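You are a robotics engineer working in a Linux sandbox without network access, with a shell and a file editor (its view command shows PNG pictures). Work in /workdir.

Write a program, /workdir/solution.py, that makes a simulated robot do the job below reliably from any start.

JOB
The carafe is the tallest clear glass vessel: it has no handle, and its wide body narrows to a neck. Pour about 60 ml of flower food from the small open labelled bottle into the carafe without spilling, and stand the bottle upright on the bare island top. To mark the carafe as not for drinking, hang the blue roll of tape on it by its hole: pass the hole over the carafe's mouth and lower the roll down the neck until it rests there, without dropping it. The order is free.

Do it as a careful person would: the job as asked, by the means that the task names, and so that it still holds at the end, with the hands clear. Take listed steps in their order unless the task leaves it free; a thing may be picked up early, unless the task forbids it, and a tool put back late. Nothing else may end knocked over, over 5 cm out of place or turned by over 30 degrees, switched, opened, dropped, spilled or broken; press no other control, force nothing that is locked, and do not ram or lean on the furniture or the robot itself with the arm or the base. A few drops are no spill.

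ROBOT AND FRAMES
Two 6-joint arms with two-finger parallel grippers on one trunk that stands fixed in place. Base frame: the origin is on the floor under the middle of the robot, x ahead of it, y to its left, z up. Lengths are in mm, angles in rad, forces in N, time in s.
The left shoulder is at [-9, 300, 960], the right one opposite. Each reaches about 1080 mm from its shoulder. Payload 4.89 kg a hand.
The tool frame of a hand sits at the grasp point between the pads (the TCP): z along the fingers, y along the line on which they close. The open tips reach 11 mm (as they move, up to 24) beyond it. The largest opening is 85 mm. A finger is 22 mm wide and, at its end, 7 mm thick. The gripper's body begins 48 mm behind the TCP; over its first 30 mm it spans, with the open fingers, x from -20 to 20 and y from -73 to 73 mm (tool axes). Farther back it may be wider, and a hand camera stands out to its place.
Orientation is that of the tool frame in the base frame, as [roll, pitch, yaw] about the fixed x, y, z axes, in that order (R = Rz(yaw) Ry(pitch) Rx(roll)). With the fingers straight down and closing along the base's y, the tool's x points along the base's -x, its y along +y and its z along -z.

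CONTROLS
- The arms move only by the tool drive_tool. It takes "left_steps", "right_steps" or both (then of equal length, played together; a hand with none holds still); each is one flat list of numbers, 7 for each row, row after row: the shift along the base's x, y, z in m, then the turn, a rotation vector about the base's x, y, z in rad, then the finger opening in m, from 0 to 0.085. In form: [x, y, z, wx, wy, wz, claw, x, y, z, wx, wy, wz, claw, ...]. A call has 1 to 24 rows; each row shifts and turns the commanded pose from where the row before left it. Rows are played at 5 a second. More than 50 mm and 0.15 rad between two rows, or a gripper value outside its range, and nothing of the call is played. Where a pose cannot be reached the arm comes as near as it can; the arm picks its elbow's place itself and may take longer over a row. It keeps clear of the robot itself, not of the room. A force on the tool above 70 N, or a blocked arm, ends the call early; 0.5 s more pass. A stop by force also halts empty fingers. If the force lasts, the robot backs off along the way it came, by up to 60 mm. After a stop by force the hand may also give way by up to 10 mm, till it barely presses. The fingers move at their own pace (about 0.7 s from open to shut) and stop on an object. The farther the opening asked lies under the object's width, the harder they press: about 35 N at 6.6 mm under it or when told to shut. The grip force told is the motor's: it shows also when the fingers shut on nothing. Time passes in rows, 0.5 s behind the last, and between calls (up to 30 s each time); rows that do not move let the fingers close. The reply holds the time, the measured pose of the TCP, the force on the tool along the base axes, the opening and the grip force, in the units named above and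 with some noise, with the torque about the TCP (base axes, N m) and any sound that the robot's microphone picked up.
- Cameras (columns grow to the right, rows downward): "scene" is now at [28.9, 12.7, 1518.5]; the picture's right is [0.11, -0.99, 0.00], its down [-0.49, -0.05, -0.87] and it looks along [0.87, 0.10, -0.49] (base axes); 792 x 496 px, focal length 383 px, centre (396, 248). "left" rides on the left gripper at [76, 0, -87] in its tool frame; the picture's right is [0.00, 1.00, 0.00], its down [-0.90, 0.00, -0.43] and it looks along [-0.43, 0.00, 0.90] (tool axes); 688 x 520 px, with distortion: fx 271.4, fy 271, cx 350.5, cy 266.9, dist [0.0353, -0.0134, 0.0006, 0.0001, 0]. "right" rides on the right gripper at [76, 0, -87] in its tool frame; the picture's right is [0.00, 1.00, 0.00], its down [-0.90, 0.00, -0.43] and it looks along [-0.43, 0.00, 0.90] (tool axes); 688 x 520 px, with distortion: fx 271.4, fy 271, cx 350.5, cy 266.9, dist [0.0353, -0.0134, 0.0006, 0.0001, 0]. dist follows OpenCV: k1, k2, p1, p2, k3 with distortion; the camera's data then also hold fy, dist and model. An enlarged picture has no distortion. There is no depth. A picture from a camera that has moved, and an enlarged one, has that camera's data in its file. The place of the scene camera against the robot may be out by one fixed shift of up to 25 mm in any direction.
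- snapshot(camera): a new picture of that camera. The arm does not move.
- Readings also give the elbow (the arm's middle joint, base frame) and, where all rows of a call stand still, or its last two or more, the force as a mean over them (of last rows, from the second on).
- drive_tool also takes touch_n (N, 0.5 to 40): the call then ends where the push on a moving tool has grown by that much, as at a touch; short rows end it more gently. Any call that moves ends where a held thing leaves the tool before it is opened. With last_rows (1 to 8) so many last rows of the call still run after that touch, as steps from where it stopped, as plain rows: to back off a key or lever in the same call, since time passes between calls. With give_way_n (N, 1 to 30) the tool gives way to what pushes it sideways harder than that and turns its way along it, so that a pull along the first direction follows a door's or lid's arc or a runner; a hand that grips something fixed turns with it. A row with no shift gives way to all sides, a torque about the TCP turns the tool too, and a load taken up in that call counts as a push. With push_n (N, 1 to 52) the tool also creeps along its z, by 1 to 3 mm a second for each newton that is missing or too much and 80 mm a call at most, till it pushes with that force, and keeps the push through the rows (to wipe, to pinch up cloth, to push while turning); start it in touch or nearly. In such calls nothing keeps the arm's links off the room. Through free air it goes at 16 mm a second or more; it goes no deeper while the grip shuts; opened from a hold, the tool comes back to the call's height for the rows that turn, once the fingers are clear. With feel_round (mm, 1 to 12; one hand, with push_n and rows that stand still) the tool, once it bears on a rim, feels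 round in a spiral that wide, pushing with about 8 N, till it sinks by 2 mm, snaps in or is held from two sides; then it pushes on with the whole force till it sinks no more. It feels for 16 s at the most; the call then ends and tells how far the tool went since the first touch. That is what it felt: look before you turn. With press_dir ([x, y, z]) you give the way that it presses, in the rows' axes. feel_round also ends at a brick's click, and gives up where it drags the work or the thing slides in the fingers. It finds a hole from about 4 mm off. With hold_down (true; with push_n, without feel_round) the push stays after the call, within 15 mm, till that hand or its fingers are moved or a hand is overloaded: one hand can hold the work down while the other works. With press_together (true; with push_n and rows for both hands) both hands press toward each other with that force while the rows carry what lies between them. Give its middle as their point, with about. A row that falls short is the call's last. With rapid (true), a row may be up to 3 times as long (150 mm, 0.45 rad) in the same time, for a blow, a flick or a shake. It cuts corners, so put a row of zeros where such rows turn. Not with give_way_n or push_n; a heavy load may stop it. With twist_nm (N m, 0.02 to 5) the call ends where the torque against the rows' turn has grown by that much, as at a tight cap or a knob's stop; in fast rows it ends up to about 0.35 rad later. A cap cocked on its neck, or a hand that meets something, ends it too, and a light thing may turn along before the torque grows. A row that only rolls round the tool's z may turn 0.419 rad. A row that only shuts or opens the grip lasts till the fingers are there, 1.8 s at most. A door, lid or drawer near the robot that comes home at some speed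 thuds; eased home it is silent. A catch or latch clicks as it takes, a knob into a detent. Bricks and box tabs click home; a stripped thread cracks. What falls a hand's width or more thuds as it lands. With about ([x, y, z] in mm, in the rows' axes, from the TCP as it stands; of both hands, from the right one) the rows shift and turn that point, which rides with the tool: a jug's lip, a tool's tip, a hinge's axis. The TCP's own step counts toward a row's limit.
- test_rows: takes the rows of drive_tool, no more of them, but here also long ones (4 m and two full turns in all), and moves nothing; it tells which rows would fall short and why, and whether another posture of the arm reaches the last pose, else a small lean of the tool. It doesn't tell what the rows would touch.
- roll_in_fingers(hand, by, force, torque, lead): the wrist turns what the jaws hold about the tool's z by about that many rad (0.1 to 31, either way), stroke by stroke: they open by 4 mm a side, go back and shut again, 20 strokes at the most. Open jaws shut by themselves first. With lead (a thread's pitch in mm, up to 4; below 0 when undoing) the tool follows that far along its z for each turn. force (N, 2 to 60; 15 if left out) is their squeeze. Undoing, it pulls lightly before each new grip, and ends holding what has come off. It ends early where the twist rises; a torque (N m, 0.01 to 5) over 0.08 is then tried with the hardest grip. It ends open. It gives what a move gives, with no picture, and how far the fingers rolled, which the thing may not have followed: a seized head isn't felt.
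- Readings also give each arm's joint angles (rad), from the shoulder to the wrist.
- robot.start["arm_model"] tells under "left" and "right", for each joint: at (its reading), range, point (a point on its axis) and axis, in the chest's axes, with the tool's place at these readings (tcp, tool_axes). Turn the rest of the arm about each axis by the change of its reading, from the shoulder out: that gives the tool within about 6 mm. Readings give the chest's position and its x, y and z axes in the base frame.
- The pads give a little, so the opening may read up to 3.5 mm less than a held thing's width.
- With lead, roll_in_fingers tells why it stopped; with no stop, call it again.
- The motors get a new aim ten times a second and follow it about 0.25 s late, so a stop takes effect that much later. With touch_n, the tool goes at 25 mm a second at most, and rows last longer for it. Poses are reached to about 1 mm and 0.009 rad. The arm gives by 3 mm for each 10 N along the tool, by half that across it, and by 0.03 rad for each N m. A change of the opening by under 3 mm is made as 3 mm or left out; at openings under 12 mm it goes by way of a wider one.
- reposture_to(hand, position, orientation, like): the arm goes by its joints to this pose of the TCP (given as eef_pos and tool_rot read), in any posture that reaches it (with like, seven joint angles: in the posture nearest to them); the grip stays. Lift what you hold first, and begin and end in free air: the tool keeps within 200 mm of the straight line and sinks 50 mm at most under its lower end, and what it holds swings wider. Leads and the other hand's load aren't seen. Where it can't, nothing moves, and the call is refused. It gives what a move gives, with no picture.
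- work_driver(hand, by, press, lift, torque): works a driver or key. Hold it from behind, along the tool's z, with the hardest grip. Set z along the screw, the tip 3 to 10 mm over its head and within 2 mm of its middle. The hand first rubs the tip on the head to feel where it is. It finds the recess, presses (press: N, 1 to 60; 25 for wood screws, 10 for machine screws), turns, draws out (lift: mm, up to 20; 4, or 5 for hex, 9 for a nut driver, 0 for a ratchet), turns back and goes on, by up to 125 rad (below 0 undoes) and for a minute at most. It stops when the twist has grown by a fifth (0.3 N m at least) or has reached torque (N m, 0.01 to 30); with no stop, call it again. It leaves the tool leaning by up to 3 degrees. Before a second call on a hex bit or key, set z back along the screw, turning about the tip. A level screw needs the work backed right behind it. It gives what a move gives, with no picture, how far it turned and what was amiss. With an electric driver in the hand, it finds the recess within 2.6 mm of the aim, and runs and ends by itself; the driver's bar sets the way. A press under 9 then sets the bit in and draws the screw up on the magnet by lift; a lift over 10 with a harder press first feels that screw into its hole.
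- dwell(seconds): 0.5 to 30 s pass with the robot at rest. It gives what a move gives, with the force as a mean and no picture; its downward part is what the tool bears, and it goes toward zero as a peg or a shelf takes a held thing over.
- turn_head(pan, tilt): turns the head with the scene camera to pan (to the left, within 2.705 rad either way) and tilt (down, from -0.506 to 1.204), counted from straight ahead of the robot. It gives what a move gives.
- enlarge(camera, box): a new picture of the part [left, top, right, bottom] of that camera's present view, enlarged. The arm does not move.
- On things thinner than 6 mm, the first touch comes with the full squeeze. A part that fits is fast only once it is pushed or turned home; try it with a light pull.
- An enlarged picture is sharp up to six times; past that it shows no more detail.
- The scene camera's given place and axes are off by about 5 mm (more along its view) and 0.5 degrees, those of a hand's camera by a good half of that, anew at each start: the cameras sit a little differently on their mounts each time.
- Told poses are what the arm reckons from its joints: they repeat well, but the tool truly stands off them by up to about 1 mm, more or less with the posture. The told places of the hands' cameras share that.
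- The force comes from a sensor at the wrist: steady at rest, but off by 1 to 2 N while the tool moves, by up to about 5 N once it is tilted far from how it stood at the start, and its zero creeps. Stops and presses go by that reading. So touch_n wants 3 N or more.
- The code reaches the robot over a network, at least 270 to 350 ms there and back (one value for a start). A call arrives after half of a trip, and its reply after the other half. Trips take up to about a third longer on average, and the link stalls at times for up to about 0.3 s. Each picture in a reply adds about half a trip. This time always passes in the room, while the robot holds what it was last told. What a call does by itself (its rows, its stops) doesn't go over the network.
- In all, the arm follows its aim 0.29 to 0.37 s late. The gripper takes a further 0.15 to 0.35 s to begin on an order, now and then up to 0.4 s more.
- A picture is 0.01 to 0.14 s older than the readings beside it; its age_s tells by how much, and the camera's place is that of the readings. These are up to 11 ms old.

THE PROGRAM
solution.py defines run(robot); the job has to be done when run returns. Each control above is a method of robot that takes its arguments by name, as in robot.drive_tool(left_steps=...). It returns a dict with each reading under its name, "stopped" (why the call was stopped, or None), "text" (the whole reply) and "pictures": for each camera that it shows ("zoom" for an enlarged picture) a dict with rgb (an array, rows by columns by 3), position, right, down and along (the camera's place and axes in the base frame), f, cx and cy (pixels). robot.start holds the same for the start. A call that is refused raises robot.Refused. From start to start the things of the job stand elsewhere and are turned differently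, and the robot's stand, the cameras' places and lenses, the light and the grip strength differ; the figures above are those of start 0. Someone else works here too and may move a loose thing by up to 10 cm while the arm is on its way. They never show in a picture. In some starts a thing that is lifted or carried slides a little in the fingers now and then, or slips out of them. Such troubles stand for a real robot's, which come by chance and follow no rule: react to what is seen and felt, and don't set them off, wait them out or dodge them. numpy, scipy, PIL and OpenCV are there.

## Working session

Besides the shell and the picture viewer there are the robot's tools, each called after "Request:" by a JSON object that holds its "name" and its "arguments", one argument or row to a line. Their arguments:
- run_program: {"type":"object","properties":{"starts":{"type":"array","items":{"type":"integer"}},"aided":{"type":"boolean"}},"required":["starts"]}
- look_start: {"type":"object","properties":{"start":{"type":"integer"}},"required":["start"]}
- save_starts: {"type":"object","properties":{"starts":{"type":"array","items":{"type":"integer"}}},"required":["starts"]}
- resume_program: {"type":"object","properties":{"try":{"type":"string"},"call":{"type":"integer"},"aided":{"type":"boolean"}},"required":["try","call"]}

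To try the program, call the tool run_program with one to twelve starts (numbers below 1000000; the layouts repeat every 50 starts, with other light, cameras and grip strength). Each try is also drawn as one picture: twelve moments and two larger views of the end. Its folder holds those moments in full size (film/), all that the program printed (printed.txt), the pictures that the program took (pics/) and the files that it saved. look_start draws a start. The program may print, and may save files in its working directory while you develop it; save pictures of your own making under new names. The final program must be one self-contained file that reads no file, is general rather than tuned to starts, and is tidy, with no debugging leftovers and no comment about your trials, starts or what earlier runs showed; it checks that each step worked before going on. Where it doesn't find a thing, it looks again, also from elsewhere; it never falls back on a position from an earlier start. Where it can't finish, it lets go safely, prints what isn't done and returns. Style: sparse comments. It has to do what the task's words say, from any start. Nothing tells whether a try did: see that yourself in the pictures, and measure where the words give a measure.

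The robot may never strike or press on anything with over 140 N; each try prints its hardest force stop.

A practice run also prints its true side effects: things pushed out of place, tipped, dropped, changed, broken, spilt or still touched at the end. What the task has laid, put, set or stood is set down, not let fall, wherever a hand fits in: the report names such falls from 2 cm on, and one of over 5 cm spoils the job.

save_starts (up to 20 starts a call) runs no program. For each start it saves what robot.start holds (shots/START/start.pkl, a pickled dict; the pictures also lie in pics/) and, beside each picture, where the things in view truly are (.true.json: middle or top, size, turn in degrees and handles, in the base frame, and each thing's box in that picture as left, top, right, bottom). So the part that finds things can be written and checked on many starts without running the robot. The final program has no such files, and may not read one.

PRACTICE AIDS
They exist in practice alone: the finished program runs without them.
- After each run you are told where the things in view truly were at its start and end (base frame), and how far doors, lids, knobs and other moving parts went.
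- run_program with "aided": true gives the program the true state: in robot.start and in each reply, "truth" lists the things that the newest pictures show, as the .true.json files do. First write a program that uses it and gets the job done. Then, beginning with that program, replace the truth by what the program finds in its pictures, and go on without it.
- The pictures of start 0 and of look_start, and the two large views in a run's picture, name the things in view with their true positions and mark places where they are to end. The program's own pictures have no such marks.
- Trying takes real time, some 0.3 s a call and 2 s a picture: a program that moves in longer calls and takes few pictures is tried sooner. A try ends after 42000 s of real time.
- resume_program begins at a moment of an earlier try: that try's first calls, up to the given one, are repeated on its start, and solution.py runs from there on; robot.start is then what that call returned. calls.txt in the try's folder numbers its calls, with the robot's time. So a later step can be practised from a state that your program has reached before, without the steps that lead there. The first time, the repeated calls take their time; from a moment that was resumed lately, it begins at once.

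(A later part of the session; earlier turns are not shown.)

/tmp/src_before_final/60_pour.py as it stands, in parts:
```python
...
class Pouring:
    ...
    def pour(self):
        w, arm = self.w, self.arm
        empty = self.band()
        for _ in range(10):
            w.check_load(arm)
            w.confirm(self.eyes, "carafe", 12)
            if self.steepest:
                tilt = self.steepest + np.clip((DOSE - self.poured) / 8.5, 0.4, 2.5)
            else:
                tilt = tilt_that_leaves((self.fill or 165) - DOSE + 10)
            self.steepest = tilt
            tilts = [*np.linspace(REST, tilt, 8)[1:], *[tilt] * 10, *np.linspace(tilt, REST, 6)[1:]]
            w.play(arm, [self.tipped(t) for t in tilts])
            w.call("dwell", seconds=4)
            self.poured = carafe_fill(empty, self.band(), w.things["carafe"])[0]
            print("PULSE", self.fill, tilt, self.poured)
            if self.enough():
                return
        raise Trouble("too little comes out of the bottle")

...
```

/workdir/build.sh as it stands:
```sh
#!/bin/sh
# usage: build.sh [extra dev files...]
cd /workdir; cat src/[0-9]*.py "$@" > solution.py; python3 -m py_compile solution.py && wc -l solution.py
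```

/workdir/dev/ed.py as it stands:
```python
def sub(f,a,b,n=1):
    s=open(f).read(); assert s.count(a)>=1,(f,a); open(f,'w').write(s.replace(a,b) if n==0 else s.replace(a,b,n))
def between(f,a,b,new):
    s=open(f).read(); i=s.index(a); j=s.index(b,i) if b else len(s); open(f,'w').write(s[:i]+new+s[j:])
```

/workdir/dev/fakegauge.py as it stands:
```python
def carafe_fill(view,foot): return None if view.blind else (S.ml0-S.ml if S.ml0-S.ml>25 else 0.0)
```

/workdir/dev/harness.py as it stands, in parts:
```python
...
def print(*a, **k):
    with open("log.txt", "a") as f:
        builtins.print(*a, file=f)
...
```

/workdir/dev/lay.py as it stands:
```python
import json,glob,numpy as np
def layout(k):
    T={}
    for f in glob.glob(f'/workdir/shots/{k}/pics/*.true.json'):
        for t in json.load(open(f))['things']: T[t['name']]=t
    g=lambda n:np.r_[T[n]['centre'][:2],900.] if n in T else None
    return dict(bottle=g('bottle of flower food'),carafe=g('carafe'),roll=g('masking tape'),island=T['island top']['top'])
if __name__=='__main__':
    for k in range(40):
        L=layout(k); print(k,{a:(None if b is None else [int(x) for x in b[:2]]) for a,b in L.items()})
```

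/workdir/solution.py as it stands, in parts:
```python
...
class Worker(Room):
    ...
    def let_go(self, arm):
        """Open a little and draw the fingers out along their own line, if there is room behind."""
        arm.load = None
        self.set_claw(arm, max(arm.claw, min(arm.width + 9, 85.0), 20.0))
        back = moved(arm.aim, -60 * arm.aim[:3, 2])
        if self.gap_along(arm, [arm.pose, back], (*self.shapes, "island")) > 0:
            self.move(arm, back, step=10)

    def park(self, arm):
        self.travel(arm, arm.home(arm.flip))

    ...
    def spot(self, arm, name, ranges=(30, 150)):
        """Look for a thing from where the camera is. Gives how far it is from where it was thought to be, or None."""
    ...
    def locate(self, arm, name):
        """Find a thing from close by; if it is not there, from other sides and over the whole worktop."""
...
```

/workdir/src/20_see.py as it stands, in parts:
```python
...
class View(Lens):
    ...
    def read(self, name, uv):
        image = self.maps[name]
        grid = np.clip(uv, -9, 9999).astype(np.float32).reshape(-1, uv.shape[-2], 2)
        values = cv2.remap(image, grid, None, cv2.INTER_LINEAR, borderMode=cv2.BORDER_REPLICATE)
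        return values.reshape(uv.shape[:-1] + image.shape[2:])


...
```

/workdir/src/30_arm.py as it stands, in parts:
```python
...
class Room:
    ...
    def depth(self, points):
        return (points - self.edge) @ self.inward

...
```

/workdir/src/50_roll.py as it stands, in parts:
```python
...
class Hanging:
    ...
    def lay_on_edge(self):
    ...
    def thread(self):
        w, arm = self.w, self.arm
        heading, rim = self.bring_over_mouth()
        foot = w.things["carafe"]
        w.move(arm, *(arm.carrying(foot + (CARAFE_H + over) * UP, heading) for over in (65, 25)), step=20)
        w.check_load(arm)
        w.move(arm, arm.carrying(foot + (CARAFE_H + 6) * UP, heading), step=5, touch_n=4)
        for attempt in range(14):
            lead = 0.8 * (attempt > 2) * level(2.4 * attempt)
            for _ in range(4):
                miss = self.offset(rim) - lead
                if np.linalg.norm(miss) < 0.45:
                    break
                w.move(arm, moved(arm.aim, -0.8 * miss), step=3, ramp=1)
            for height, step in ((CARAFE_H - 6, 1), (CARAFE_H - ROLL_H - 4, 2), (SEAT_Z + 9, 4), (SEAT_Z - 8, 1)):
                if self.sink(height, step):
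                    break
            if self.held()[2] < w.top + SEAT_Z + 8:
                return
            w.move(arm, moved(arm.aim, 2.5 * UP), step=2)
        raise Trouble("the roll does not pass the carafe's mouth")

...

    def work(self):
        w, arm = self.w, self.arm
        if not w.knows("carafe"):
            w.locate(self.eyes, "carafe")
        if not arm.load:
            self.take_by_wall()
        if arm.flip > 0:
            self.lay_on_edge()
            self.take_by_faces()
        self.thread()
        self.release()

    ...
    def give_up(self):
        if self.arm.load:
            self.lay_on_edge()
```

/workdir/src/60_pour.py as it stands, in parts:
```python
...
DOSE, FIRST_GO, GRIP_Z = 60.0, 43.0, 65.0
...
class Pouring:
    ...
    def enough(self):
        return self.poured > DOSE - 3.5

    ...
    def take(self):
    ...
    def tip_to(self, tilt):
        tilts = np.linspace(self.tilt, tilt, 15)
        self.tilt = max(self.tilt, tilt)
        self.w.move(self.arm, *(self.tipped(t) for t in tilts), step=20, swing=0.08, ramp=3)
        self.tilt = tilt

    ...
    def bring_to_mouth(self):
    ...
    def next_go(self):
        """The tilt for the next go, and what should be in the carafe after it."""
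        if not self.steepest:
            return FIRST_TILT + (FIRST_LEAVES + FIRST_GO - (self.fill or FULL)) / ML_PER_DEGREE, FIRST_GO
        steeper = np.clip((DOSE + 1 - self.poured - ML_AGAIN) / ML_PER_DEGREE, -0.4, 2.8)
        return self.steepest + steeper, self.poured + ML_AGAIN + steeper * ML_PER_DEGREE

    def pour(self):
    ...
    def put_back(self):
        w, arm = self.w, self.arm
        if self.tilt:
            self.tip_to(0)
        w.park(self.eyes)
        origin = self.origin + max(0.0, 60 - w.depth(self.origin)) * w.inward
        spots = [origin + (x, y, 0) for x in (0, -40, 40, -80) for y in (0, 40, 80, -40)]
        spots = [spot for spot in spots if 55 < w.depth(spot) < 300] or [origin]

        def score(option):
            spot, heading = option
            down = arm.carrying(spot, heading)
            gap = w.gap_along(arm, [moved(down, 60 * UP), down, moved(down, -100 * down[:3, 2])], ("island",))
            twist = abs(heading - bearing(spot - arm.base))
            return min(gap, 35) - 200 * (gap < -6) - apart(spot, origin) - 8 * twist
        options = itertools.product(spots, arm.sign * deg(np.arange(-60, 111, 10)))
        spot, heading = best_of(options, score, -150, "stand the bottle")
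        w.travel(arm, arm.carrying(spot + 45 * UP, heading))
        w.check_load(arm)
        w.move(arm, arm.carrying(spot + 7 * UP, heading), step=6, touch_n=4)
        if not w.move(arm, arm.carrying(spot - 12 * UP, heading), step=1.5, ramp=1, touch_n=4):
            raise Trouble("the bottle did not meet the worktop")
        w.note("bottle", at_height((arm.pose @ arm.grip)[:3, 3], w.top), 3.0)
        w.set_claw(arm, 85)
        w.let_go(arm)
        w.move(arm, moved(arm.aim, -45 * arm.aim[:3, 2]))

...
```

```bash
cd /workdir && python3 dev/sum.py 026 && grep -h PULSE runs/026_*/log.txt | head -40
```

```text
026_start21 off 4 sank [153] slide [0.1 0.8 1.8] w 18.5 24.8 53.1 unseen 0 levels 2 fill ['123.2'] [(96.7, 46), (98.0, 61)]  ['Done: the roll hangs on the carafe, which holds about 61 ml.']
026_start35 off 4 sank [154] slide [0.6 0.5 1.4] w 19.2 24.8 53.5 unseen 0 levels 2 fill ['160.9'] [(91.1, 38), (93.6, 62)]  ['Done: the roll hangs on the carafe, which holds about 62 ml.']
026_start37 off 2 sank [153] slide [0.2 0.6 2.8] w 19.2 25.2 52.4 unseen 0 levels 2 fill ['131.9'] [(95.4, 40), (97.7, 60)]  ['Done: the roll hangs on the carafe, which holds about 60 ml.']
026_start38 off 2 sank [153] slide [0.4 0.7 1.6] w 19.2 24.8 53.6 unseen 0 levels 2 fill ['153.6'] [(92.2, 41), (94.3, 63)]  ['Done: the roll hangs on the carafe, which holds about 63 ml.']
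026_start39 off 3 sank [153] slide [0.7 0.7 1.1] w 16.8 25.0 53.0 unseen 0 levels 2 fill ['145.6'] [(93.4, 41), (95.5, 64)]  ['Done: the roll hangs on the carafe, which holds about 64 ml.']
026_start50 off 4 sank [152] slide [0.9 1.8 3.7] w 19.5 25.0 51.9 unseen 0 levels 2 fill ['122.1'] [(96.9, 41), (99.0, 60)]  ['Done: the roll hangs on the carafe, which holds about 60 ml.']
       Trouble: the roll is not where it was
026_start52 off 4 sank [152] slide [0.5 0.9 1.5] w 19.1 25.0 54.2 unseen 0 levels 2 fill ['159.5'] [(91.3, 40), (93.5, 61)]  ['Done: the roll hangs on the carafe, which holds about 61 ml.']
026_start53 off 6 sank [250, 153] slide [0.4 0.7 1.4] w 16.3 25.2 54.1 unseen 0 levels 2 fill ['161.2'] [(91.1, 38), (93.6, 61)]  ['Done: the roll hangs on the carafe, which holds about 61 ml.']
026_start54 off 3 sank [153] slide [0.7 0.5 2.8] w 17.5 24.8 53.5 unseen 0 levels 2 fill ['125.2'] [(96.5, 38), (99.1, 58)]  ['Done: the roll hangs on the carafe, which holds about 58 ml.']
026_start57 off 4 sank [153] slide [0.7 0.6 1.9] w 16.8 25.2 53.6 unseen 0 levels 2 fill ['131.2'] [(95.5, 43), (97.4, 64)]  ['Done: the roll hangs on the carafe, which holds about 64 ml.']
026_start58 off 2 sank [152] slide [0.5 0.4 0.9] w 17.5 25.2 53.9 unseen 0 levels 2 fill ['129.3'] [(95.8, 41), (98.0, 63)]  ['Done: the roll hangs on the carafe, which holds about 63 ml.']
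026_start62 off 4 sank [152] slide [0.5 1.1 2.2] w 16.4 24.8 53.1 unseen 0 levels 2 fill ['143.5'] [(93.7, 44), (95.4, 66)]  ['Done: the roll hangs on the carafe, which holds about 66 ml.']
PULSE 123.26742290270009 96.74 46.2 expected 43.0
PULSE 123.26742290270009 98.05 61.0 expected 61.0
PULSE 160.9801282777393 91.11 38.2 expected 43.0
PULSE 160.9801282777393 93.62 61.6 expected 61.0
PULSE 131.97153975609265 95.44 40.2 expected 43.0
PULSE 131.97153975609265 97.65 59.6 expected 61.0
PULSE 153.62653950096578 92.21 40.9 expected 43.0
PULSE 153.62653950096578 94.32 63.0 expected 61.0
PULSE 145.6945218975158 93.40 40.9 expected 43.0
PULSE 145.6945218975158 95.51 63.6 expected 61.0
PULSE 122.11065095606966 96.92 40.9 expected 43.0
PULSE 122.11065095606966 99.03 59.6 expected 61.0
PULSE 159.53282456548163 91.33 40.2 expected 43.0
PULSE 159.53282456548163 93.54 61.0 expected 61.0
PULSE 161.2318930189507 91.08 38.2 expected 43.0
PULSE 161.2318930189507 93.59 61.0 expected 61.0
PULSE 125.25172632627253 96.45 37.5 expected 43.0
PULSE 125.25172632627253 99.06 58.3 expected 61.0
PULSE 131.23861676800954 95.55 42.9 expected 43.0
PULSE 131.23861676800954 97.36 63.6 expected 61.0
PULSE 129.33482295476716 95.84 40.9 expected 43.0
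PULSE 129.33482295476716 97.95 63.0 expected 61.0
PULSE 143.589254269797 93.71 43.6 expected 43.0
PULSE 143.589254269797 95.42 65.7 expected 61.0
```

View /workdir/runs/026_start53/film.png

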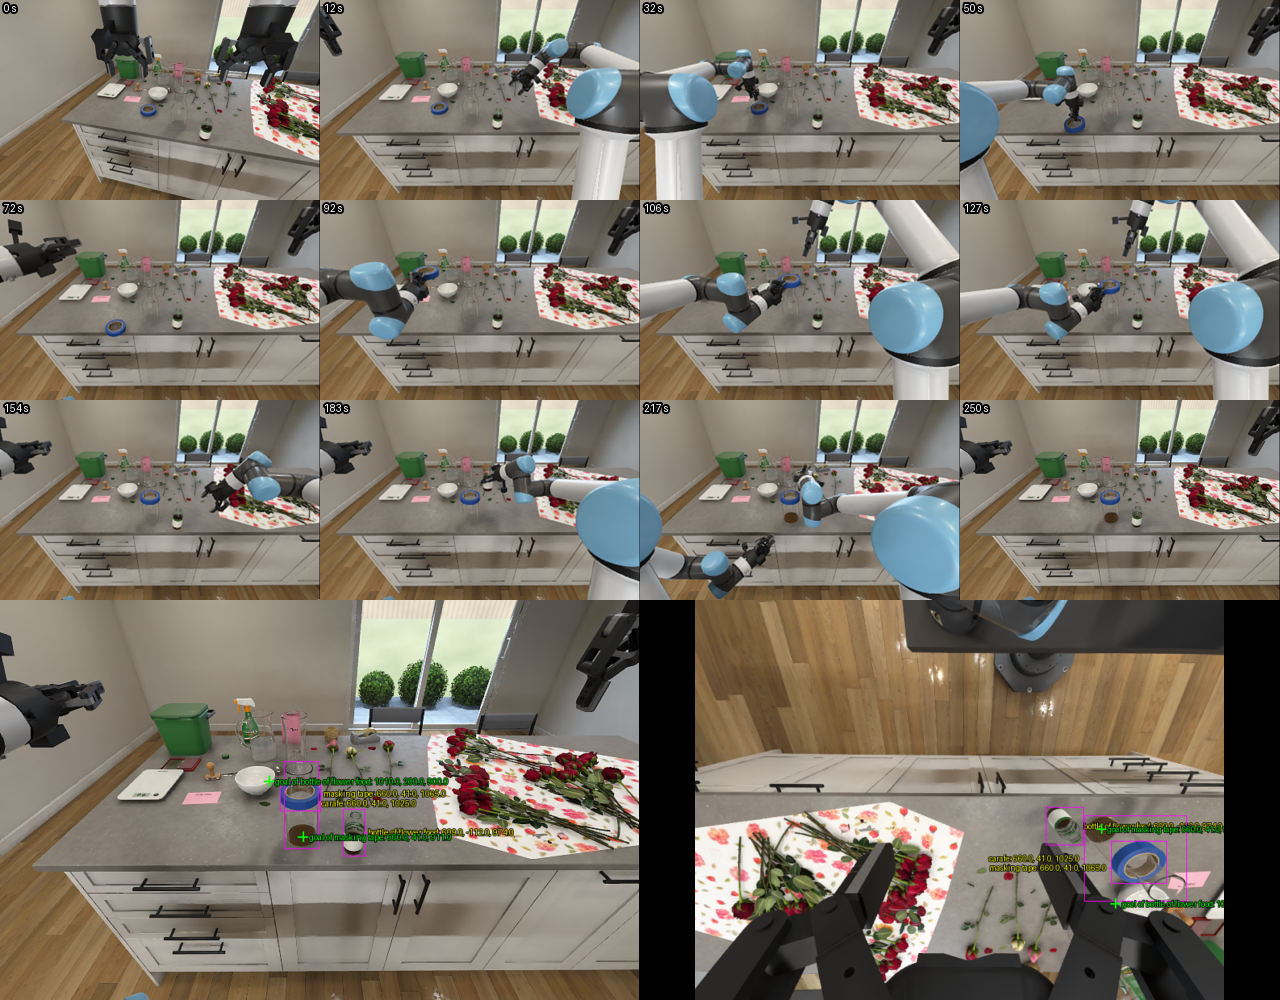

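```bash
cd /workdir && ls runs/026_start53 | grep -v pkl; ls runs/026_start53/film runs/026_start53/pics | head -60; cat runs/026_start53/printed.txt | head; grep -n "offset\|sank" runs/026_start53/log.txt
```

```text
calls.txt
film
film.png
log.txt
pics
printed.txt
solution.py
runs/026_start53/film:
00_0s.png
01_12s.png
02_32s.png
03_50s.png
04_72s.png
05_92s.png
06_106s.png
07_127s.png
08_154s.png
09_183s.png
10_217s.png
11_250s.png

runs/026_start53/pics:
000_left.json
000_left.png
000_right.json
000_right.png
000_scene.json
000_scene.png
005_scene.json
005_scene.png
006_zoom.json
006_zoom.png
009_zoom.json
009_zoom.png
011_zoom.json
011_zoom.png
015_zoom.json
015_zoom.png
018_zoom.json
018_zoom.png
022_zoom.json
022_zoom.png
024_zoom.json
024_zoom.png
031_zoom.json
031_zoom.png
035_zoom.json
035_zoom.png
038_zoom.json
038_zoom.png
051_zoom.json
051_zoom.png
053_zoom.json
053_zoom.png
057_zoom.json
057_zoom.png
059_zoom.json
059_zoom.png
063_zoom.json
063_zoom.png
066_zoom.json
066_zoom.png
068_zoom.json
068_zoom.png
071_zoom.json
071_zoom.png
073_zoom.json
41:   offset [ 0.86 -3.78  0.  ]
43:   offset [ 1.   -0.75  0.  ]
45:   offset [-0.12 -0.72  0.  ]
47:   offset [-0.15 -0.73  0.  ]
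49:   sank to 249.9
51:   offset [-0.04  1.2   0.  ]
53:   offset [-0.03  0.23  0.  ]
55:   sank to 153.3
```

```bash
cd /workdir && python3 - <<'EOF'
exec(open('dev/ed.py').read())
sub('src/50_roll.py','''            for _ in range(4):
                miss''','''            for _ in range(7):
                miss''')
f='src/60_pour.py'
sub(f,'(DOSE + 1 - self.poured','(DOSE - self.poured')
sub(f,'max(0.0, 60 - w.depth(self.origin))','max(0.0, 42 - w.depth(self.origin))')
sub(f,'if 55 < w.depth(spot) < 300','if 40 < w.depth(spot) < 300')
EOF
python3 - <<'EOF'
import sys; sys.path.insert(0,'/workdir/dev')
from lay import layout
print(sorted(round(L['bottle'][0]-L['island'][0]+460) for L in map(layout,range(40)) if L['bottle'] is not None))
EOF
cd /workdir; ./build.sh dev/harness.py; (python3 dev/fake.py 0 40 > /tmp/a.txt & python3 dev/fake.py 220 260 2 > /tmp/b.txt; wait; cat /tmp/a.txt /tmp/b.txt)
```

```text
[29, 34, 39, 42, 53, 59, 64, 65, 66, 67, 73, 75, 76, 82, 91, 98, 103, 107, 109, 138, 153, 156, 157, 161, 168, 175, 187, 190, 203, 206, 208, 209, 210, 212, 216, 219, 220, 224, 232, 275]
1442 solution.py
good 40 of 40
good 40 of 40
```

Request:
{"name": "run_program", "arguments": {
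  "starts": [1055,2056,3059,4060,5063,6064,7065,8066,9067,10069,11070,12072]
}}

```text
start 1055: the program ran to its end; ended at 242 s after 111 calls; force stops 0; side effects: none; picture: runs/027_start1055/film.png
truly, at the start (base frame, mm): bottle of flower food middle [768.0, -324.0, 974.0], turned 179.0 degrees; carafe middle [805.0, -175.0, 1025.0], turned -90.0 degrees; island top top [1060.0, 150.0, 900.0], turned -90.0 degrees; masking tape middle [669.0, -28.0, 912.0], turned 4.0 degrees
truly, at the end (base frame, mm): bottle of flower food middle [768.0, -322.0, 974.0], turned -178.0 degrees; carafe middle [805.0, -175.0, 1025.0], turned -90.0 degrees; island top top [1060.0, 150.0, 900.0], turned -90.0 degrees; masking tape middle [805.0, -175.0, 1065.0], turned -25.0 degrees
truly, parts that move: left vase cupboard door turns from 0 (shut) to 108 (open) degrees: 0 at the start, 0 to 0 on the way, 0 at the end; top left island unit drawer slides from 0 (shut) to 475 (open) mm: 0 at the start, 0 to 0 on the way, 0 at the end

start 2056: the program ran to its end; ended at 234 s after 111 calls; force stops 0; side effects: none; picture: runs/027_start2056/film.png
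truly, at the start (base frame, mm): bottle of flower food middle [673.0, -278.0, 974.0], turned -177.0 degrees; carafe middle [761.0, -4.0, 1025.0], turned -118.0 degrees; island top top [1060.0, 250.0, 900.0], turned -90.0 degrees; masking tape middle [779.0, 183.0, 912.0], turned -128.0 degrees
truly, at the end (base frame, mm): bottle of flower food middle [674.0, -277.0, 974.0], turned 179.0 degrees; carafe middle [761.0, -4.0, 1025.0], turned -118.0 degrees; island top top [1060.0, 250.0, 900.0], turned -90.0 degrees; masking tape middle [761.0, -4.0, 1065.0], turned -148.0 degrees
truly, parts that move: top left island unit drawer slides from 0 (shut) to 475 (open) mm: 0 at the start, 0 to 0 on the way, 0 at the end; kitchen scale tare button slides from 0 (shut) to 2 (open) mm: -0 at the start, -0 to -0 on the way, -0 at the end; second left island unit drawer slides from 0 (shut) to 475 (open) mm: 0 at the start, 0 to 0 on the way, 0 at the end; left vase cupboard door turns from 0 (shut) to 108 (open) degrees: 0 at the start, 0 to 0 on the way, 0 at the end

start 3059: the program ran to its end; ended at 258 s after 122 calls; force stops 0; side effects: none; picture: runs/027_start3059/film.png
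truly, at the start (base frame, mm): bottle of flower food middle [634.0, -338.0, 974.0], turned 100.0 degrees; carafe middle [726.0, 12.0, 1025.0], turned 7.0 degrees; island top top [1060.0, 150.0, 900.0], turned -90.0 degrees; masking tape middle [731.0, 194.0, 912.0], turned 146.0 degrees
truly, at the end (base frame, mm): bottle of flower food middle [646.0, -339.0, 974.0], turned 101.0 degrees; carafe middle [726.0, 12.0, 1025.0], turned 7.0 degrees; island top top [1060.0, 150.0, 900.0], turned -90.0 degrees; masking tape middle [726.0, 12.0, 1065.0], turned 128.0 degrees
truly, parts that move: kitchen scale tare button slides from 0 (shut) to 2 (open) mm: -0 at the start, -0 to -0 on the way, -0 at the end; top left island unit drawer slides from 0 (shut) to 475 (open) mm: 0 at the start, 0 to 0 on the way, 0 at the end; second left island unit drawer slides from 0 (shut) to 475 (open) mm: 0 at the start, 0 to 0 on the way, 0 at the end

start 4060: the program ran to its end; ended at 244 s after 120 calls; force stops 0; side effects: none; picture: runs/027_start4060/film.png
truly, at the start (base frame, mm): bottle of flower food middle [653.0, -367.0, 974.0], turned -14.0 degrees; carafe middle [641.0, -225.0, 1025.0], turned 154.0 degrees; island top top [1010.0, 150.0, 900.0], turned -90.0 degrees; masking tape middle [746.0, 53.0, 912.0], turned 4.0 degrees
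truly, at the end (base frame, mm): bottle of flower food middle [652.0, -366.0, 974.0], turned -38.0 degrees; carafe middle [641.0, -225.0, 1025.0], turned 154.0 degrees; island top top [1010.0, 150.0, 900.0], turned -90.0 degrees; masking tape middle [641.0, -225.0, 1065.0], turned -73.0 degrees
truly, parts that move: top left island unit drawer slides from 0 (shut) to 475 (open) mm: 0 at the start, 0 to 0 on the way, 0 at the end; kitchen scale tare button slides from 0 (shut) to 2 (open) mm: -0 at the start, -0 to -0 on the way, -0 at the end; second left island unit drawer slides from 0 (shut) to 475 (open) mm: 0 at the start, 0 to 0 on the way, 0 at the end; left vase cupboard door turns from 0 (shut) to 108 (open) degrees: 0 at the start, 0 to 0 on the way, 0 at the end

start 5063: the program ran to its end; ended at 253 s after 130 calls; force stops 0; side effects: none; picture: runs/027_start5063/film.png
truly, at the start (base frame, mm): bottle of flower food middle [788.0, -250.0, 974.0], turned 142.0 degrees; carafe middle [751.0, -90.0, 1025.0], turned -145.0 degrees; island top top [1110.0, 150.0, 900.0], turned -90.0 degrees; masking tape middle [760.0, 187.0, 912.0], turned 105.0 degrees
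truly, at the end (base frame, mm): bottle of flower food middle [791.0, -252.0, 974.0], turned 128.0 degrees; carafe middle [751.0, -90.0, 1025.0], turned -145.0 degrees; island top top [1110.0, 150.0, 900.0], turned -90.0 degrees; masking tape middle [751.0, -90.0, 1065.0], turned 71.0 degrees
truly, parts that move: kitchen scale tare button slides from 0 (shut) to 2 (open) mm: -0 at the start, -0 to -0 on the way, -0 at the end; top left island unit drawer slides from 0 (shut) to 475 (open) mm: 0 at the start, 0 to 0 on the way, 0 at the end; second left island unit drawer slides from 0 (shut) to 475 (open) mm: 0 at the start, 0 to 0 on the way, 0 at the end; left vase cupboard door turns from 0 (shut) to 108 (open) degrees: 0 at the start, 0 to 0 on the way, 0 at the end

start 6064: the program ran to its end; ended at 232 s after 113 calls; force stops 0; side effects: none; picture: runs/027_start6064/film.png
truly, at the start (base frame, mm): bottle of flower food middle [820.0, -140.0, 974.0], turned 159.0 degrees; carafe middle [678.0, -52.0, 1025.0], turned -145.0 degrees; island top top [1060.0, 200.0, 900.0], turned -90.0 degrees; masking tape middle [787.0, 176.0, 912.0], turned -56.0 degrees
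truly, at the end (base frame, mm): bottle of flower food middle [819.0, -139.0, 974.0], turned 149.0 degrees; carafe middle [678.0, -52.0, 1025.0], turned -145.0 degrees; island top top [1060.0, 200.0, 900.0], turned -90.0 degrees; masking tape middle [678.0, -52.0, 1065.0], turned -86.0 degrees
truly, parts that move: kitchen scale tare button slides from 0 (shut) to 2 (open) mm: -0 at the start, -0 to -0 on the way, -0 at the end; top left island unit drawer slides from 0 (shut) to 475 (open) mm: 0 at the start, 0 to 0 on the way, 0 at the end; second left island unit drawer slides from 0 (shut) to 475 (open) mm: 0 at the start, 0 to 0 on the way, 0 at the end; left vase cupboard door turns from 0 (shut) to 108 (open) degrees: 0 at the start, 0 to 0 on the way, 0 at the end

start 7065: the program ran to its end; ended at 248 s after 125 calls; force stops 0; side effects: none; picture: runs/027_start7065/film.png
truly, at the start (base frame, mm): bottle of flower food middle [757.0, -351.0, 974.0], turned -102.0 degrees; carafe middle [716.0, -97.0, 1025.0], turned 82.0 degrees; island top top [1110.0, 200.0, 900.0], turned -90.0 degrees; masking tape middle [729.0, 165.0, 912.0], turned -152.0 degrees
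truly, at the end (base frame, mm): bottle of flower food middle [757.0, -350.0, 974.0], turned -97.0 degrees; carafe middle [716.0, -97.0, 1025.0], turned 82.0 degrees; island top top [1110.0, 200.0, 900.0], turned -90.0 degrees; masking tape middle [716.0, -97.0, 1065.0], turned 174.0 degrees
truly, parts that move: top left island unit drawer slides from 0 (shut) to 475 (open) mm: 0 at the start, 0 to 0 on the way, 0 at the end; kitchen scale tare button slides from 0 (shut) to 2 (open) mm: -0 at the start, -0 to -0 on the way, -0 at the end; second left island unit drawer slides from 0 (shut) to 475 (open) mm: 0 at the start, 0 to 0 on the way, 0 at the end; left vase cupboard door turns from 0 (shut) to 108 (open) degrees: 0 at the start, 0 to 0 on the way, 0 at the end

start 8066: the program ran to its end; ended at 246 s after 122 calls; force stops 0; side effects: none; picture: runs/027_start8066/film.png
truly, at the start (base frame, mm): bottle of flower food middle [629.0, -389.0, 974.0], turned -135.0 degrees; carafe middle [783.0, -170.0, 1025.0], turned 170.0 degrees; island top top [1060.0, 150.0, 900.0], turned -90.0 degrees; masking tape middle [751.0, 92.0, 912.0], turned -125.0 degrees
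truly, at the end (base frame, mm): bottle of flower food middle [639.0, -391.0, 974.0], turned -139.0 degrees; carafe middle [783.0, -170.0, 1025.0], turned 170.0 degrees; island top top [1060.0, 150.0, 900.0], turned -90.0 degrees; masking tape middle [783.0, -170.0, 1065.0], turned -157.0 degrees
truly, parts that move: top left island unit drawer slides from 0 (shut) to 475 (open) mm: 0 at the start, 0 to 0 on the way, 0 at the end; kitchen scale tare button slides from 0 (shut) to 2 (open) mm: -0 at the start, -0 to -0 on the way, -0 at the end; second left island unit drawer slides from 0 (shut) to 475 (open) mm: 0 at the start, 0 to 0 on the way, 0 at the end; left vase cupboard door turns from 0 (shut) to 108 (open) degrees: 0 at the start, 0 to 0 on the way, 0 at the end

start 9067: the program ran to its end; ended at 257 s after 119 calls; force stops 0; side effects: none; picture: runs/027_start9067/film.png
truly, at the start (base frame, mm): bottle of flower food middle [725.0, -164.0, 974.0], turned -56.0 degrees; carafe middle [764.0, -41.0, 1025.0], turned -163.0 degrees; island top top [1110.0, 200.0, 900.0], turned -90.0 degrees; masking tape middle [812.0, 160.0, 912.0], turned 62.0 degrees
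truly, at the end (base frame, mm): bottle of flower food middle [724.0, -165.0, 974.0], turned -77.0 degrees; carafe middle [764.0, -41.0, 1025.0], turned -163.0 degrees; island top top [1110.0, 200.0, 900.0], turned -90.0 degrees; masking tape middle [764.0, -41.0, 1065.0], turned 43.0 degrees
truly, parts that move: top left island unit drawer slides from 0 (shut) to 475 (open) mm: 0 at the start, 0 to 0 on the way, 0 at the end; kitchen scale tare button slides from 0 (shut) to 2 (open) mm: -0 at the start, -0 to -0 on the way, -0 at the end; second left island unit drawer slides from 0 (shut) to 475 (open) mm: 0 at the start, 0 to 0 on the way, 0 at the end; left vase cupboard door turns from 0 (shut) to 108 (open) degrees: 0 at the start, 0 to 0 on the way, 0 at the end

start 10069: the program ran to its end; ended at 242 s after 123 calls; force stops 0; side effects: none; picture: runs/027_start10069/film.png
truly, at the start (base frame, mm): bottle of flower food middle [858.0, -139.0, 974.0], turned -150.0 degrees; carafe middle [708.0, -43.0, 1025.0], turned -28.0 degrees; island top top [1110.0, 200.0, 900.0], turned -90.0 degrees; masking tape middle [801.0, 231.0, 912.0], turned -43.0 degrees
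truly, at the end (base frame, mm): bottle of flower food middle [859.0, -140.0, 974.0], turned -159.0 degrees; carafe middle [708.0, -43.0, 1025.0], turned -28.0 degrees; island top top [1110.0, 200.0, 900.0], turned -90.0 degrees; masking tape middle [708.0, -43.0, 1065.0], turned -76.0 degrees
truly, parts that move: kitchen scale tare button slides from 0 (shut) to 2 (open) mm: -0 at the start, -0 to -0 on the way, -0 at the end; top left island unit drawer slides from 0 (shut) to 475 (open) mm: 0 at the start, 0 to 0 on the way, 0 at the end; second left island unit drawer slides from 0 (shut) to 475 (open) mm: 0 at the start, 0 to 0 on the way, 0 at the end; left vase cupboard door turns from 0 (shut) to 108 (open) degrees: 0 at the start, 0 to 0 on the way, 0 at the end

start 11070: the program ran to its end; ended at 270 s after 124 calls; force stops 0; side effects: none; picture: runs/027_start11070/film.png
truly, at the start (base frame, mm): bottle of flower food middle [766.0, -192.0, 974.0], turned -6.0 degrees; carafe middle [627.0, -138.0, 1025.0], turned 125.0 degrees; island top top [1010.0, 150.0, 900.0], turned -90.0 degrees; masking tape middle [741.0, 183.0, 912.0], turned -167.0 degrees
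truly, at the end (base frame, mm): bottle of flower food middle [770.0, -191.0, 974.0], turned -35.0 degrees; carafe middle [627.0, -138.0, 1025.0], turned 125.0 degrees; island top top [1010.0, 150.0, 900.0], turned -90.0 degrees; masking tape middle [627.0, -138.0, 1065.0], turned 163.0 degrees
truly, parts that move: top left island unit drawer slides from 0 (shut) to 475 (open) mm: 0 at the start, 0 to 0 on the way, 0 at the end; second left island unit drawer slides from 0 (shut) to 475 (open) mm: 0 at the start, 0 to 0 on the way, 0 at the end; left vase cupboard door turns from 0 (shut) to 108 (open) degrees: 0 at the start, 0 to 0 on the way, 0 at the end

start 12072: the program ran to its end; ended at 246 s after 116 calls; force stops 0; side effects: none; picture: runs/027_start12072/film.png
truly, at the start (base frame, mm): bottle of flower food middle [691.0, -192.0, 974.0], turned 8.0 degrees; carafe middle [788.0, 100.0, 1025.0], turned -148.0 degrees; island top top [1060.0, 200.0, 900.0], turned -90.0 degrees; masking tape middle [797.0, 260.0, 912.0], turned 166.0 degrees
truly, at the end (base frame, mm): bottle of flower food middle [690.0, -188.0, 974.0], turned 8.0 degrees; carafe middle [788.0, 100.0, 1025.0], turned -148.0 degrees; island top top [1060.0, 200.0, 900.0], turned -90.0 degrees; masking tape middle [788.0, 100.0, 1065.0], turned 115.0 degrees
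truly, parts that move: kitchen scale tare button slides from 0 (shut) to 2 (open) mm: -0 at the start, -0 to -0 on the way, -0 at the end; top left island unit drawer slides from 0 (shut) to 475 (open) mm: 0 at the start, 0 to 0 on the way, 0 at the end; second left island unit drawer slides from 0 (shut) to 475 (open) mm: 0 at the start, 0 to 0 on the way, 0 at the end
```

```bash
cd /workdir && python3 dev/sum.py 027 | sed 's/Done: the roll hangs on the carafe, which holds about//' && grep -h "offset\|sank" runs/027_start5063/log.txt runs/027_start7065/log.txt runs/027_start10069/log.txt
```

```text
027_start1055 off 2 sank [153] slide [0.6 0.7 2. ] w 16.4 24.8 53.9 unseen 0 levels 2 fill ['123.8'] [(96.7, 48), (97.6, 62)]  [' 62 ml.']
027_start2056 off 2 sank [153] slide [0.5 0.5 2.1] w 19.6 24.9 53.2 unseen 0 levels 2 fill ['157.7'] [(91.6, 37), (94.2, 63)]  [' 63 ml.']
027_start3059 off 7 sank [153] slide [0.5 0.8 1.1] w 18.9 24.8 54.0 unseen 0 levels 2 fill ['157.7'] [(91.6, 34), (94.4, 62)]  [' 62 ml.']
027_start4060 off 6 sank [250, 153] slide [0.7 0.7 1.5] w 18.7 24.7 54.5 unseen 0 levels 2 fill ['164.4'] [(90.6, 40), (92.7, 62)]  [' 62 ml.']
027_start5063 off 7 sank [152] slide [0.4 1.1 3.6] w 18.4 24.8 53.6 unseen 0 levels 2 fill ['137.7'] [(94.6, 48), (95.5, 64)]  [' 64 ml.']
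       Trouble: the roll is not where it was
027_start6064 off 3 sank [153] slide [0.7 0.6 1.8] w 16.7 24.9 53.2 unseen 0 levels 2 fill ['130.8'] [(95.6, 44), (97.2, 59)]  [' 59 ml.']
027_start7065 off 4 sank [153] slide [0.4 1.2 2. ] w 19.2 24.8 52.5 unseen 0 levels 2 fill ['137.1'] [(94.7, 38), (97.0, 59)]  [' 59 ml.']
       Trouble: the roll is not where it was
027_start8066 off 7 sank [250, 153] slide [0.6 0.9 1.6] w 19.2 24.8 53.3 unseen 0 levels 2 fill ['151.8'] [(92.5, 42), (94.3, 64)]  [' 64 ml.']
027_start9067 off 2 sank [153] slide [0.6 1.  1.2] w 16.8 24.8 54.0 unseen 0 levels 2 fill ['128.3'] [(96.0, 40), (98.1, 62)]  [' 62 ml.']
       Trouble: the roll is not where it was
027_start10069 off 7 sank [153] slide [0.6 0.5 1.3] w 19.1 24.9 53.7 unseen 0 levels 2 fill ['131.7'] [(95.5, 38), (97.8, 60)]  [' 60 ml.']
027_start11070 off 2 sank [153] slide [0.8 0.7 1.3] w 18.8 24.8 52.8 unseen 0 levels 2 fill ['155.8'] [(91.9, 43), (93.5, 58)]  [' 58 ml.']
       Trouble: the roll is not where it was
027_start12072 off 4 sank [153] slide [0.6 0.8 1.2] w 16.5 24.9 53.1 unseen 0 levels 2 fill ['138.1'] [(94.5, 45), (95.9, 63)]  [' 63 ml.']
   offset [-1.66 -0.78  0.  ]
   offset [-0.57 -0.78  0.  ]
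   offset [-0.63  0.24  0.  ]
   offset [-0.64  0.26  0.  ]
   offset [0.42 0.19 0.  ]
   offset [ 0.33 -0.84  0.  ]
   offset [0.37 0.29 0.  ]
   sank to 152.3
   offset [0.03 1.61 0.  ]
   offset [1.08 0.55 0.  ]
   offset [-1.15 -0.51  0.  ]
   offset [0.08 0.22 0.  ]
   sank to 153.3
   offset [0.78 2.89 0.  ]
   offset [1.04 1.1  0.  ]
   offset [-0.58  0.26  0.  ]
   offset [-0.52  0.3   0.  ]
   offset [0.48 0.21 0.  ]
   offset [ 0.55 -0.75  0.  ]
   offset [-0.61  0.29  0.  ]
   sank to 152.8
```

```bash
cd /workdir && for s in 4060 8066 3059; do echo $s; grep -h "offset\|sank\|stopped" runs/027_start$s/log.txt | cut -c1-170; done; cat runs/027_start4060/printed.txt | tail -5
```

```text
4060
  [21] stopped: stopped in row 9 (left hand): the force on the tool changed by as much as was asked; the commanded pose now lies on the row's line, as far along as th
  [29] stopped: stopped in row 6 (left hand): the force on the tool changed by as much as was asked; the commanded pose now lies on the row's line, as far along as th
   offset [ 1.38 -2.53  0.  ]
   offset [ 0.27 -0.36  0.  ]
  [58] stopped: stopped in row 10 (left hand): the force on the tool changed by as much as was asked; the commanded pose now lies on the row's line, as far along as t
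   sank to 249.9
   offset [ 0.24 -0.41  0.  ]
   offset [ 0.29 -0.52  0.  ]
   offset [-0.75  0.49  0.  ]
   offset [ 0.08 -0.25  0.  ]
  [70] stopped: stopped in row 11 (left hand): the force on the tool changed by as much as was asked; the commanded pose now lies on the row's line, as far along as t
   sank to 152.7
  [114] stopped: stopped in row 7 (right hand): the force on the tool changed by as much as was asked; the commanded pose now lies on the row's line, as far along as t
8066
  [21] stopped: stopped in row 8 (left hand): the force on the tool changed by as much as was asked; the commanded pose now lies on the row's line, as far along as th
  [29] stopped: stopped in row 6 (left hand): the force on the tool changed by as much as was asked; the commanded pose now lies on the row's line, as far along as th
   offset [-2.12  1.3   0.  ]
   offset [-1.32  0.91  0.  ]
   offset [ 0.62 -0.    0.  ]
   offset [1.04 0.51 0.  ]
   offset [-0.27  0.2   0.  ]
  [64] stopped: stopped in row 10 (left hand): the force on the tool changed by as much as was asked; the commanded pose now lies on the row's line, as far along as t
   sank to 249.7
   offset [-1.28  0.28  0.  ]
   offset [-0.28  0.26  0.  ]
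  [72] stopped: stopped in row 12 (left hand): the force on the tool changed by as much as was asked; the commanded pose now lies on the row's line, as far along as t
   sank to 152.9
  [116] stopped: stopped in row 7 (right hand): the force on the tool changed by as much as was asked; the commanded pose now lies on the row's line, as far along as t
3059
  [21] stopped: stopped in row 9 (left hand): the force on the tool changed by as much as was asked; the commanded pose now lies on the row's line, as far along as th
  [29] stopped: stopped in row 6 (left hand): the force on the tool changed by as much as was asked; the commanded pose now lies on the row's line, as far along as th
   offset [-0.64 -0.73  0.  ]
   offset [-0.62  0.43  0.  ]
   offset [ 0.41 -0.69  0.  ]
   offset [-0.62  0.34  0.  ]
   offset [0.39 0.27 0.  ]
   offset [0.42 0.28 0.  ]
   offset [-0.62 -0.69  0.  ]
  [72] stopped: stopped in row 13 (left hand): the force on the tool changed by as much as was asked; the commanded pose now lies on the row's line, as far along as t
   sank to 152.6
  [116] stopped: stopped in row 8 (right hand): the force on the tool changed by as much as was asked; the commanded pose now lies on the row's line, as far along as t
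```

```bash
cd /workdir && python3 - <<'EOF'
exec(open('dev/ed.py').read())
f='src/60_pour.py'
between(f,'    def work(self):',None,'''    def see_bottle_stand(self):
        if self.arm.load:
            self.put_back()
        if not self.stood and self.w.spot(self.arm, "bottle") is None:
            self.w.locate(self.arm, "bottle")
        self.stood = True

    def work(self):
        if not self.enough():
            if not self.arm.load:
                self.w.park(self.eyes)
                self.take()
            self.bring_to_mouth()
            self.pour()
        self.see_bottle_stand()

    def recover(self):
        if not self.arm.load or self.arm.width < 8:
            self.tilt = 0.0
            self.w.let_go(self.arm)
        elif self.tilt:
            self.tip_to(0)

    def give_up(self):
        self.see_bottle_stand()


''')
sub('src/50_roll.py','''        if self.arm.load:
            self.lay_on_edge()
''','''        if self.arm.load:
            self.lay_on_edge()
''')
for f in __import__('glob').glob('src/[1-6]*.py'):
    s=open(f).read().rstrip('\n')+'\n\n\n'; open(f,'w').write(s)
EOF
./build.sh; sed -n '/^# -* the flower food/,$p' solution.py; grep -n "#" solution.py; grep -nE "open\(|pickle|truth|import" solution.py; awk 'length>120' solution.py | wc -l; grep -nE " +$" solution.py | wc -l
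```

```text
1394 solution.py
# ---------------------------------------------------------------- the flower food

DOSE, FIRST_GO, GRIP_Z = 60.0, 43.0, 65.0

# Tilts are in degrees. One go at FIRST_TILT leaves FIRST_LEAVES ml in the bottle. Each further one gives ML_AGAIN,
# and ML_PER_DEGREE more for a steeper tilt.
REST, FIRST_TILT, STEEPEST = 70.0, 93.5, 105.0
FIRST_LEAVES, FULL, ML_AGAIN, ML_PER_DEGREE = 102.0, 165.0, 6.0, 6.7


class Pouring:
    """The right hand pours in short goes, while the left hand's camera watches the level in the carafe."""

    def __init__(self, worker):
        self.w, self.arm, self.eyes = worker, worker.right, worker.left
        self.fill, self.poured, self.gauged = None, 0.0, True
        self.origin, self.stood = None, True
        self.way, self.tilt, self.steepest = None, 0.0, 0.0

    def missing(self):
        checks = {f"only about {self.poured:.0f} ml of flower food are in the carafe": self.enough(),
                  "the level in the carafe could not be checked": self.gauged,
                  "the bottle is not seen standing on the island": self.stood}
        return [words for words, passed in checks.items() if not passed]

    def enough(self):
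        return self.poured > DOSE - 3.5

    def gauge_bottle(self):
        w, arm, tried = self.w, self.arm, []
        for _ in range(3):
            foot = w.things["bottle"]
            w.travel(arm, w.viewpoint(arm, foot + 70 * UP, "bottle", (240, 300), (45, 50), tried))
            view = w.zoom(arm, around(foot, 42, 0, BOTTLE_H))
            seen_at, _, seen = fit(view, bottle_outline, foot, shifts=(X, Y, UP))
            fill = bottle_fill(view, seen_at) if seen > 0.5 else None
            if fill:
                return fill
            tried.append(view.eye)
        return None

    def take(self):
        w, arm = self.w, self.arm
        w.posture(arm, 1)
        w.set_claw(arm, 85)
        w.locate(arm, "bottle")
        self.fill = self.fill or self.gauge_bottle()

        def grasp(option, short):
            axes = tool(*option)
            return pose(w.things["bottle"] + GRIP_Z * UP - short * axes[:, 2], axes)

        def score(option):
            path = [grasp(option, 130), grasp(option, 0), moved(grasp(option, 0), 60 * UP)]
            gap = w.gap_along(arm, path, ("bottle", "island"))
            return min(gap, 40) - 50 * (gap < 0) - 8 * abs(option[0] - toward) - 30 * abs(option[1] - deg(35))
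        toward = bearing(w.things["bottle"] - arm.base)
        options = itertools.product(toward + deg(np.arange(-90, 91, 10)), deg([35, 42, 28]))
        try:
            option = best_of(options, score, -25, "take the bottle")
        except Trouble:
            self.arm, self.eyes = self.eyes, self.arm
            raise
        w.travel(arm, grasp(option, 130))
        for short, within in ((65, 25), (30, 10), (0, 10)):
            w.confirm(arm, "bottle", within)
            w.move(arm, grasp(option, short), step=10, touch_n=5)
        w.confirm(arm, "bottle", 10)
        w.set_claw(arm, 0)
        if abs(arm.width - 2 * BOTTLE_R + 2) > 6:
            w.set_claw(arm, 85)
            raise Trouble("the fingers missed the bottle")
        self.origin, self.stood = w.things["bottle"], False
        grip = np.linalg.inv(arm.pose) @ pose(self.origin)
        grip[1, 3] = 0
        w.hold(arm, "bottle", grip)
        w.move(arm, moved(arm.aim, 15 * UP), step=4)
        w.check_load(arm)
        w.move(arm, moved(arm.aim, 30 * UP), step=8)

    def tipped(self, tilt, way=None):
        """The tool pose with the bottle tipped sideways by that many degrees. From 60 on its lip is over the mouth."""
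        heading, side = way or self.way
        toward = level(heading + side * np.pi / 2)
        back = np.clip(1 - tilt / 60, 0, 1)
        height = CARAFE_H + 28 + np.clip(82 - tilt, 0, 22) + 15 * back
        lip = self.w.things["carafe"] - (8 + 110 * back) * toward + height * UP
        axes = turn(deg(tilt) * np.cross(UP, toward))
        return pose(lip - axes @ (BOTTLE_H * UP + LIP_R * toward), axes) @ self.arm.carrying(np.zeros(3), heading)

    def tip_to(self, tilt):
        tilts = np.linspace(self.tilt, tilt, 15)
        self.tilt = max(self.tilt, tilt)
        self.w.move(self.arm, *(self.tipped(t) for t in tilts), step=20, swing=0.08, ramp=3)
        self.tilt = tilt

    def watch(self, tried=()):
        """Bring the free hand's camera level with the carafe's floor."""
        w, foot = self.w, self.w.things["carafe"]
        distances = max(w.depth(foot) + 45, 200) + 45 * np.arange(7)
        pouring = self.arm.inverse(self.tipped(90))[0]
        w.travel(self.eyes, w.viewpoint(self.eyes, foot + 12 * UP, "carafe", distances, (0,), tried, pouring))

    def bring_to_mouth(self):
        w, arm, eyes = self.w, self.arm, self.eyes
        if not w.knows("carafe"):
            w.locate(eyes, "carafe")
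        toward = bearing(w.things["carafe"] - arm.base)
        w.park(eyes)

        def score(way):
            gap = w.gap_along(arm, [self.tipped(t, way) for t in range(0, 111, 10)], ("carafe",))
            return min(gap, 50) - 10 * abs(way[0] - toward + 0.3 * way[1]) + 5 * way[1] * arm.sign
        self.way = best_of(itertools.product(arm.sign * deg(np.arange(-40, 91, 10)), (1, -1)), score, 0, "pour")
        w.travel(arm, self.tipped(0))
        w.check_load(arm)
        w.posture(eyes, -1)
        self.watch()
        w.confirm(eyes, "carafe", 12)
        self.tip_to(REST)

    def gauge_carafe(self, expected):
        """Millilitres in the carafe, or None. A reading far from what is expected is checked from other sides."""
        readings, tried = [], []
        for _ in range(3):
            if tried and not worked(self.watch, tried):
                break
            foot = self.w.things["carafe"]
            view = self.w.zoom(self.eyes, around(foot, 55, -8, 45))
            tried.append(view.eye)
            reading = carafe_fill(view, foot)
            if reading is not None:
                readings.append(max(reading, 15.0))
                if abs(readings[-1] - expected) < 16:
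                    break
        return min(readings, key=lambda ml: abs(ml - expected), default=None)

    def next_go(self):
        """The tilt for the next go, and what should be in the carafe after it."""
        if not self.steepest:
            return FIRST_TILT + (FIRST_LEAVES + FIRST_GO - (self.fill or FULL)) / ML_PER_DEGREE, FIRST_GO
        steeper = np.clip((DOSE - self.poured - ML_AGAIN) / ML_PER_DEGREE, -0.4, 2.8)
        return self.steepest + steeper, self.poured + ML_AGAIN + steeper * ML_PER_DEGREE

    def pour(self):
        w, arm = self.w, self.arm
        for _ in range(8):
            w.check_load(arm)
            w.confirm(self.eyes, "carafe", 12)
            tilt, expected = self.next_go()
            if tilt > STEEPEST:
                break
            self.steepest = tilt
            tilts = [*np.linspace(REST, tilt, 8)[1:], *[tilt] * 10, *np.linspace(tilt, REST, 6)[1:]]
            w.play(arm, [self.tipped(t) for t in tilts])
            w.call("dwell", seconds=4)
            level_seen = self.gauge_carafe(expected)
            self.poured, self.gauged = level_seen or expected, level_seen is not None
            if self.enough():
                return
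        raise Trouble("too little comes out of the bottle")

    def put_back(self):
        w, arm = self.w, self.arm
        if self.tilt:
            self.tip_to(0)
        w.park(self.eyes)
        origin = self.origin + max(0.0, 42 - w.depth(self.origin)) * w.inward
        spots = [origin + (x, y, 0) for x in (0, -40, 40, -80) for y in (0, 40, 80, -40)]
        spots = [spot for spot in spots if 40 < w.depth(spot) < 300] or [origin]

        def score(option):
            spot, heading = option
            down = arm.carrying(spot, heading)
            gap = w.gap_along(arm, [moved(down, 60 * UP), down, moved(down, -100 * down[:3, 2])], ("island",))
            twist = abs(heading - bearing(spot - arm.base))
            return min(gap, 35) - 200 * (gap < -6) - apart(spot, origin) - 8 * twist
        options = itertools.product(spots, arm.sign * deg(np.arange(-60, 111, 10)))
        spot, heading = best_of(options, score, -150, "stand the bottle")
        w.travel(arm, arm.carrying(spot + 45 * UP, heading))
        w.check_load(arm)
        w.move(arm, arm.carrying(spot + 7 * UP, heading), step=6, touch_n=4)
        if not w.move(arm, arm.carrying(spot - 12 * UP, heading), step=1.5, ramp=1, touch_n=4):
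            raise Trouble("the bottle did not meet the worktop")
        w.note("bottle", at_height((arm.pose @ arm.grip)[:3, 3], w.top), 3.0)
        w.set_claw(arm, 85)
        w.let_go(arm)
        w.move(arm, moved(arm.aim, -45 * arm.aim[:3, 2]))

    def see_bottle_stand(self):
        if self.arm.load:
            self.put_back()
        if not self.stood and self.w.spot(self.arm, "bottle") is None:
            self.w.locate(self.arm, "bottle")
        self.stood = True

    def work(self):
        if not self.enough():
            if not self.arm.load:
                self.w.park(self.eyes)
                self.take()
            self.bring_to_mouth()
            self.pour()
        self.see_bottle_stand()

    def recover(self):
        if not self.arm.load or self.arm.width < 8:
            self.tilt = 0.0
            self.w.let_go(self.arm)
        elif self.tilt:
            self.tip_to(0)

    def give_up(self):
        self.see_bottle_stand()


# ---------------------------------------------------------------- the job

def run(robot):
    worker = Worker(robot)
    worked(worker.survey)
    for name in ("bottle", "carafe"):
        worked(worker.locate, worker.right, name)
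    hanging, pouring = Hanging(worker), Pouring(worker)
    for task in (hanging, pouring):
        for _ in range(6):
            if worked(task.work):
                break
            worked(task.recover)
        else:
            worked(task.give_up)
    for arm in worker.arms:
        worked(worker.park, arm)
    missing = hanging.missing() + pouring.missing()
    if missing:
        print("Not done: " + "; ".join(missing) + ".")
    else:
        print(f"Done: the roll hangs on the carafe, which holds about {pouring.poured:.0f} ml.")
19:# Shapes: radii, and heights over each thing's own foot.
63:# ---------------------------------------------------------------- seeing
147:# An outline is a list of (points, tangents, way to the higher side, map, kind of edge) in the thing's own frame.
396:# ---------------------------------------------------------------- arms and room
653:# ---------------------------------------------------------------- moving and looking
930:# ---------------------------------------------------------------- the roll of tape
1157:# ---------------------------------------------------------------- the flower food
1161:# Tilts are in degrees. One go at FIRST_TILT leaves FIRST_LEAVES ml in the bottle. Each further one gives ML_AGAIN,
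1162:# and ML_PER_DEGREE more for a steeper tilt.
1373:# ---------------------------------------------------------------- the job
5:import itertools
7:import cv2
8:import numpy as np
9:from scipy import ndimage
10:from scipy.sparse.csgraph import dijkstra
11:from scipy.spatial.transform import Rotation, Slerp
0
0
```

```bash
cd /workdir && (python3 dev/fake.py 0 40 > /tmp/a.txt & python3 dev/fake.py 260 320 3 > /tmp/b.txt; wait; cat /tmp/a.txt /tmp/b.txt)
```

```text
good 40 of 40
276 FAIL t 251 cpu 4 ml 63  worst -16 right carafe at 82 ['EVENT carafe 67', 'the carafe is not where it was', 'EVENT slide 91', 'EVENT blind 94', 'the carafe is not where it was']
281 FAIL t 197 cpu 3 ml 64  worst 3 right carafe at 85 ['EVENT bottle 38', 'EVENT carafe 39', 'the carafe is not where it was', 'there is no room to lower the roll over the carafe', 'EVENT roll 60', 'Not done: the roll of tape does not hang on the carafe.']
313 FAIL t 361 cpu 6 ml 63  worst 3 right carafe at 180 ['EVENT slip 46', 'the roll slipped out of the hand', 'EVENT slide 103', 'DROP roll [ 688.9  -40.5 1044.5]', 'EVENT bottle 118', "the roll is not seen on the carafe's neck", 'there is no room to take the roll', 'Not done: the roll of tape does not hang on the carafe.']
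good 57 of 60
```

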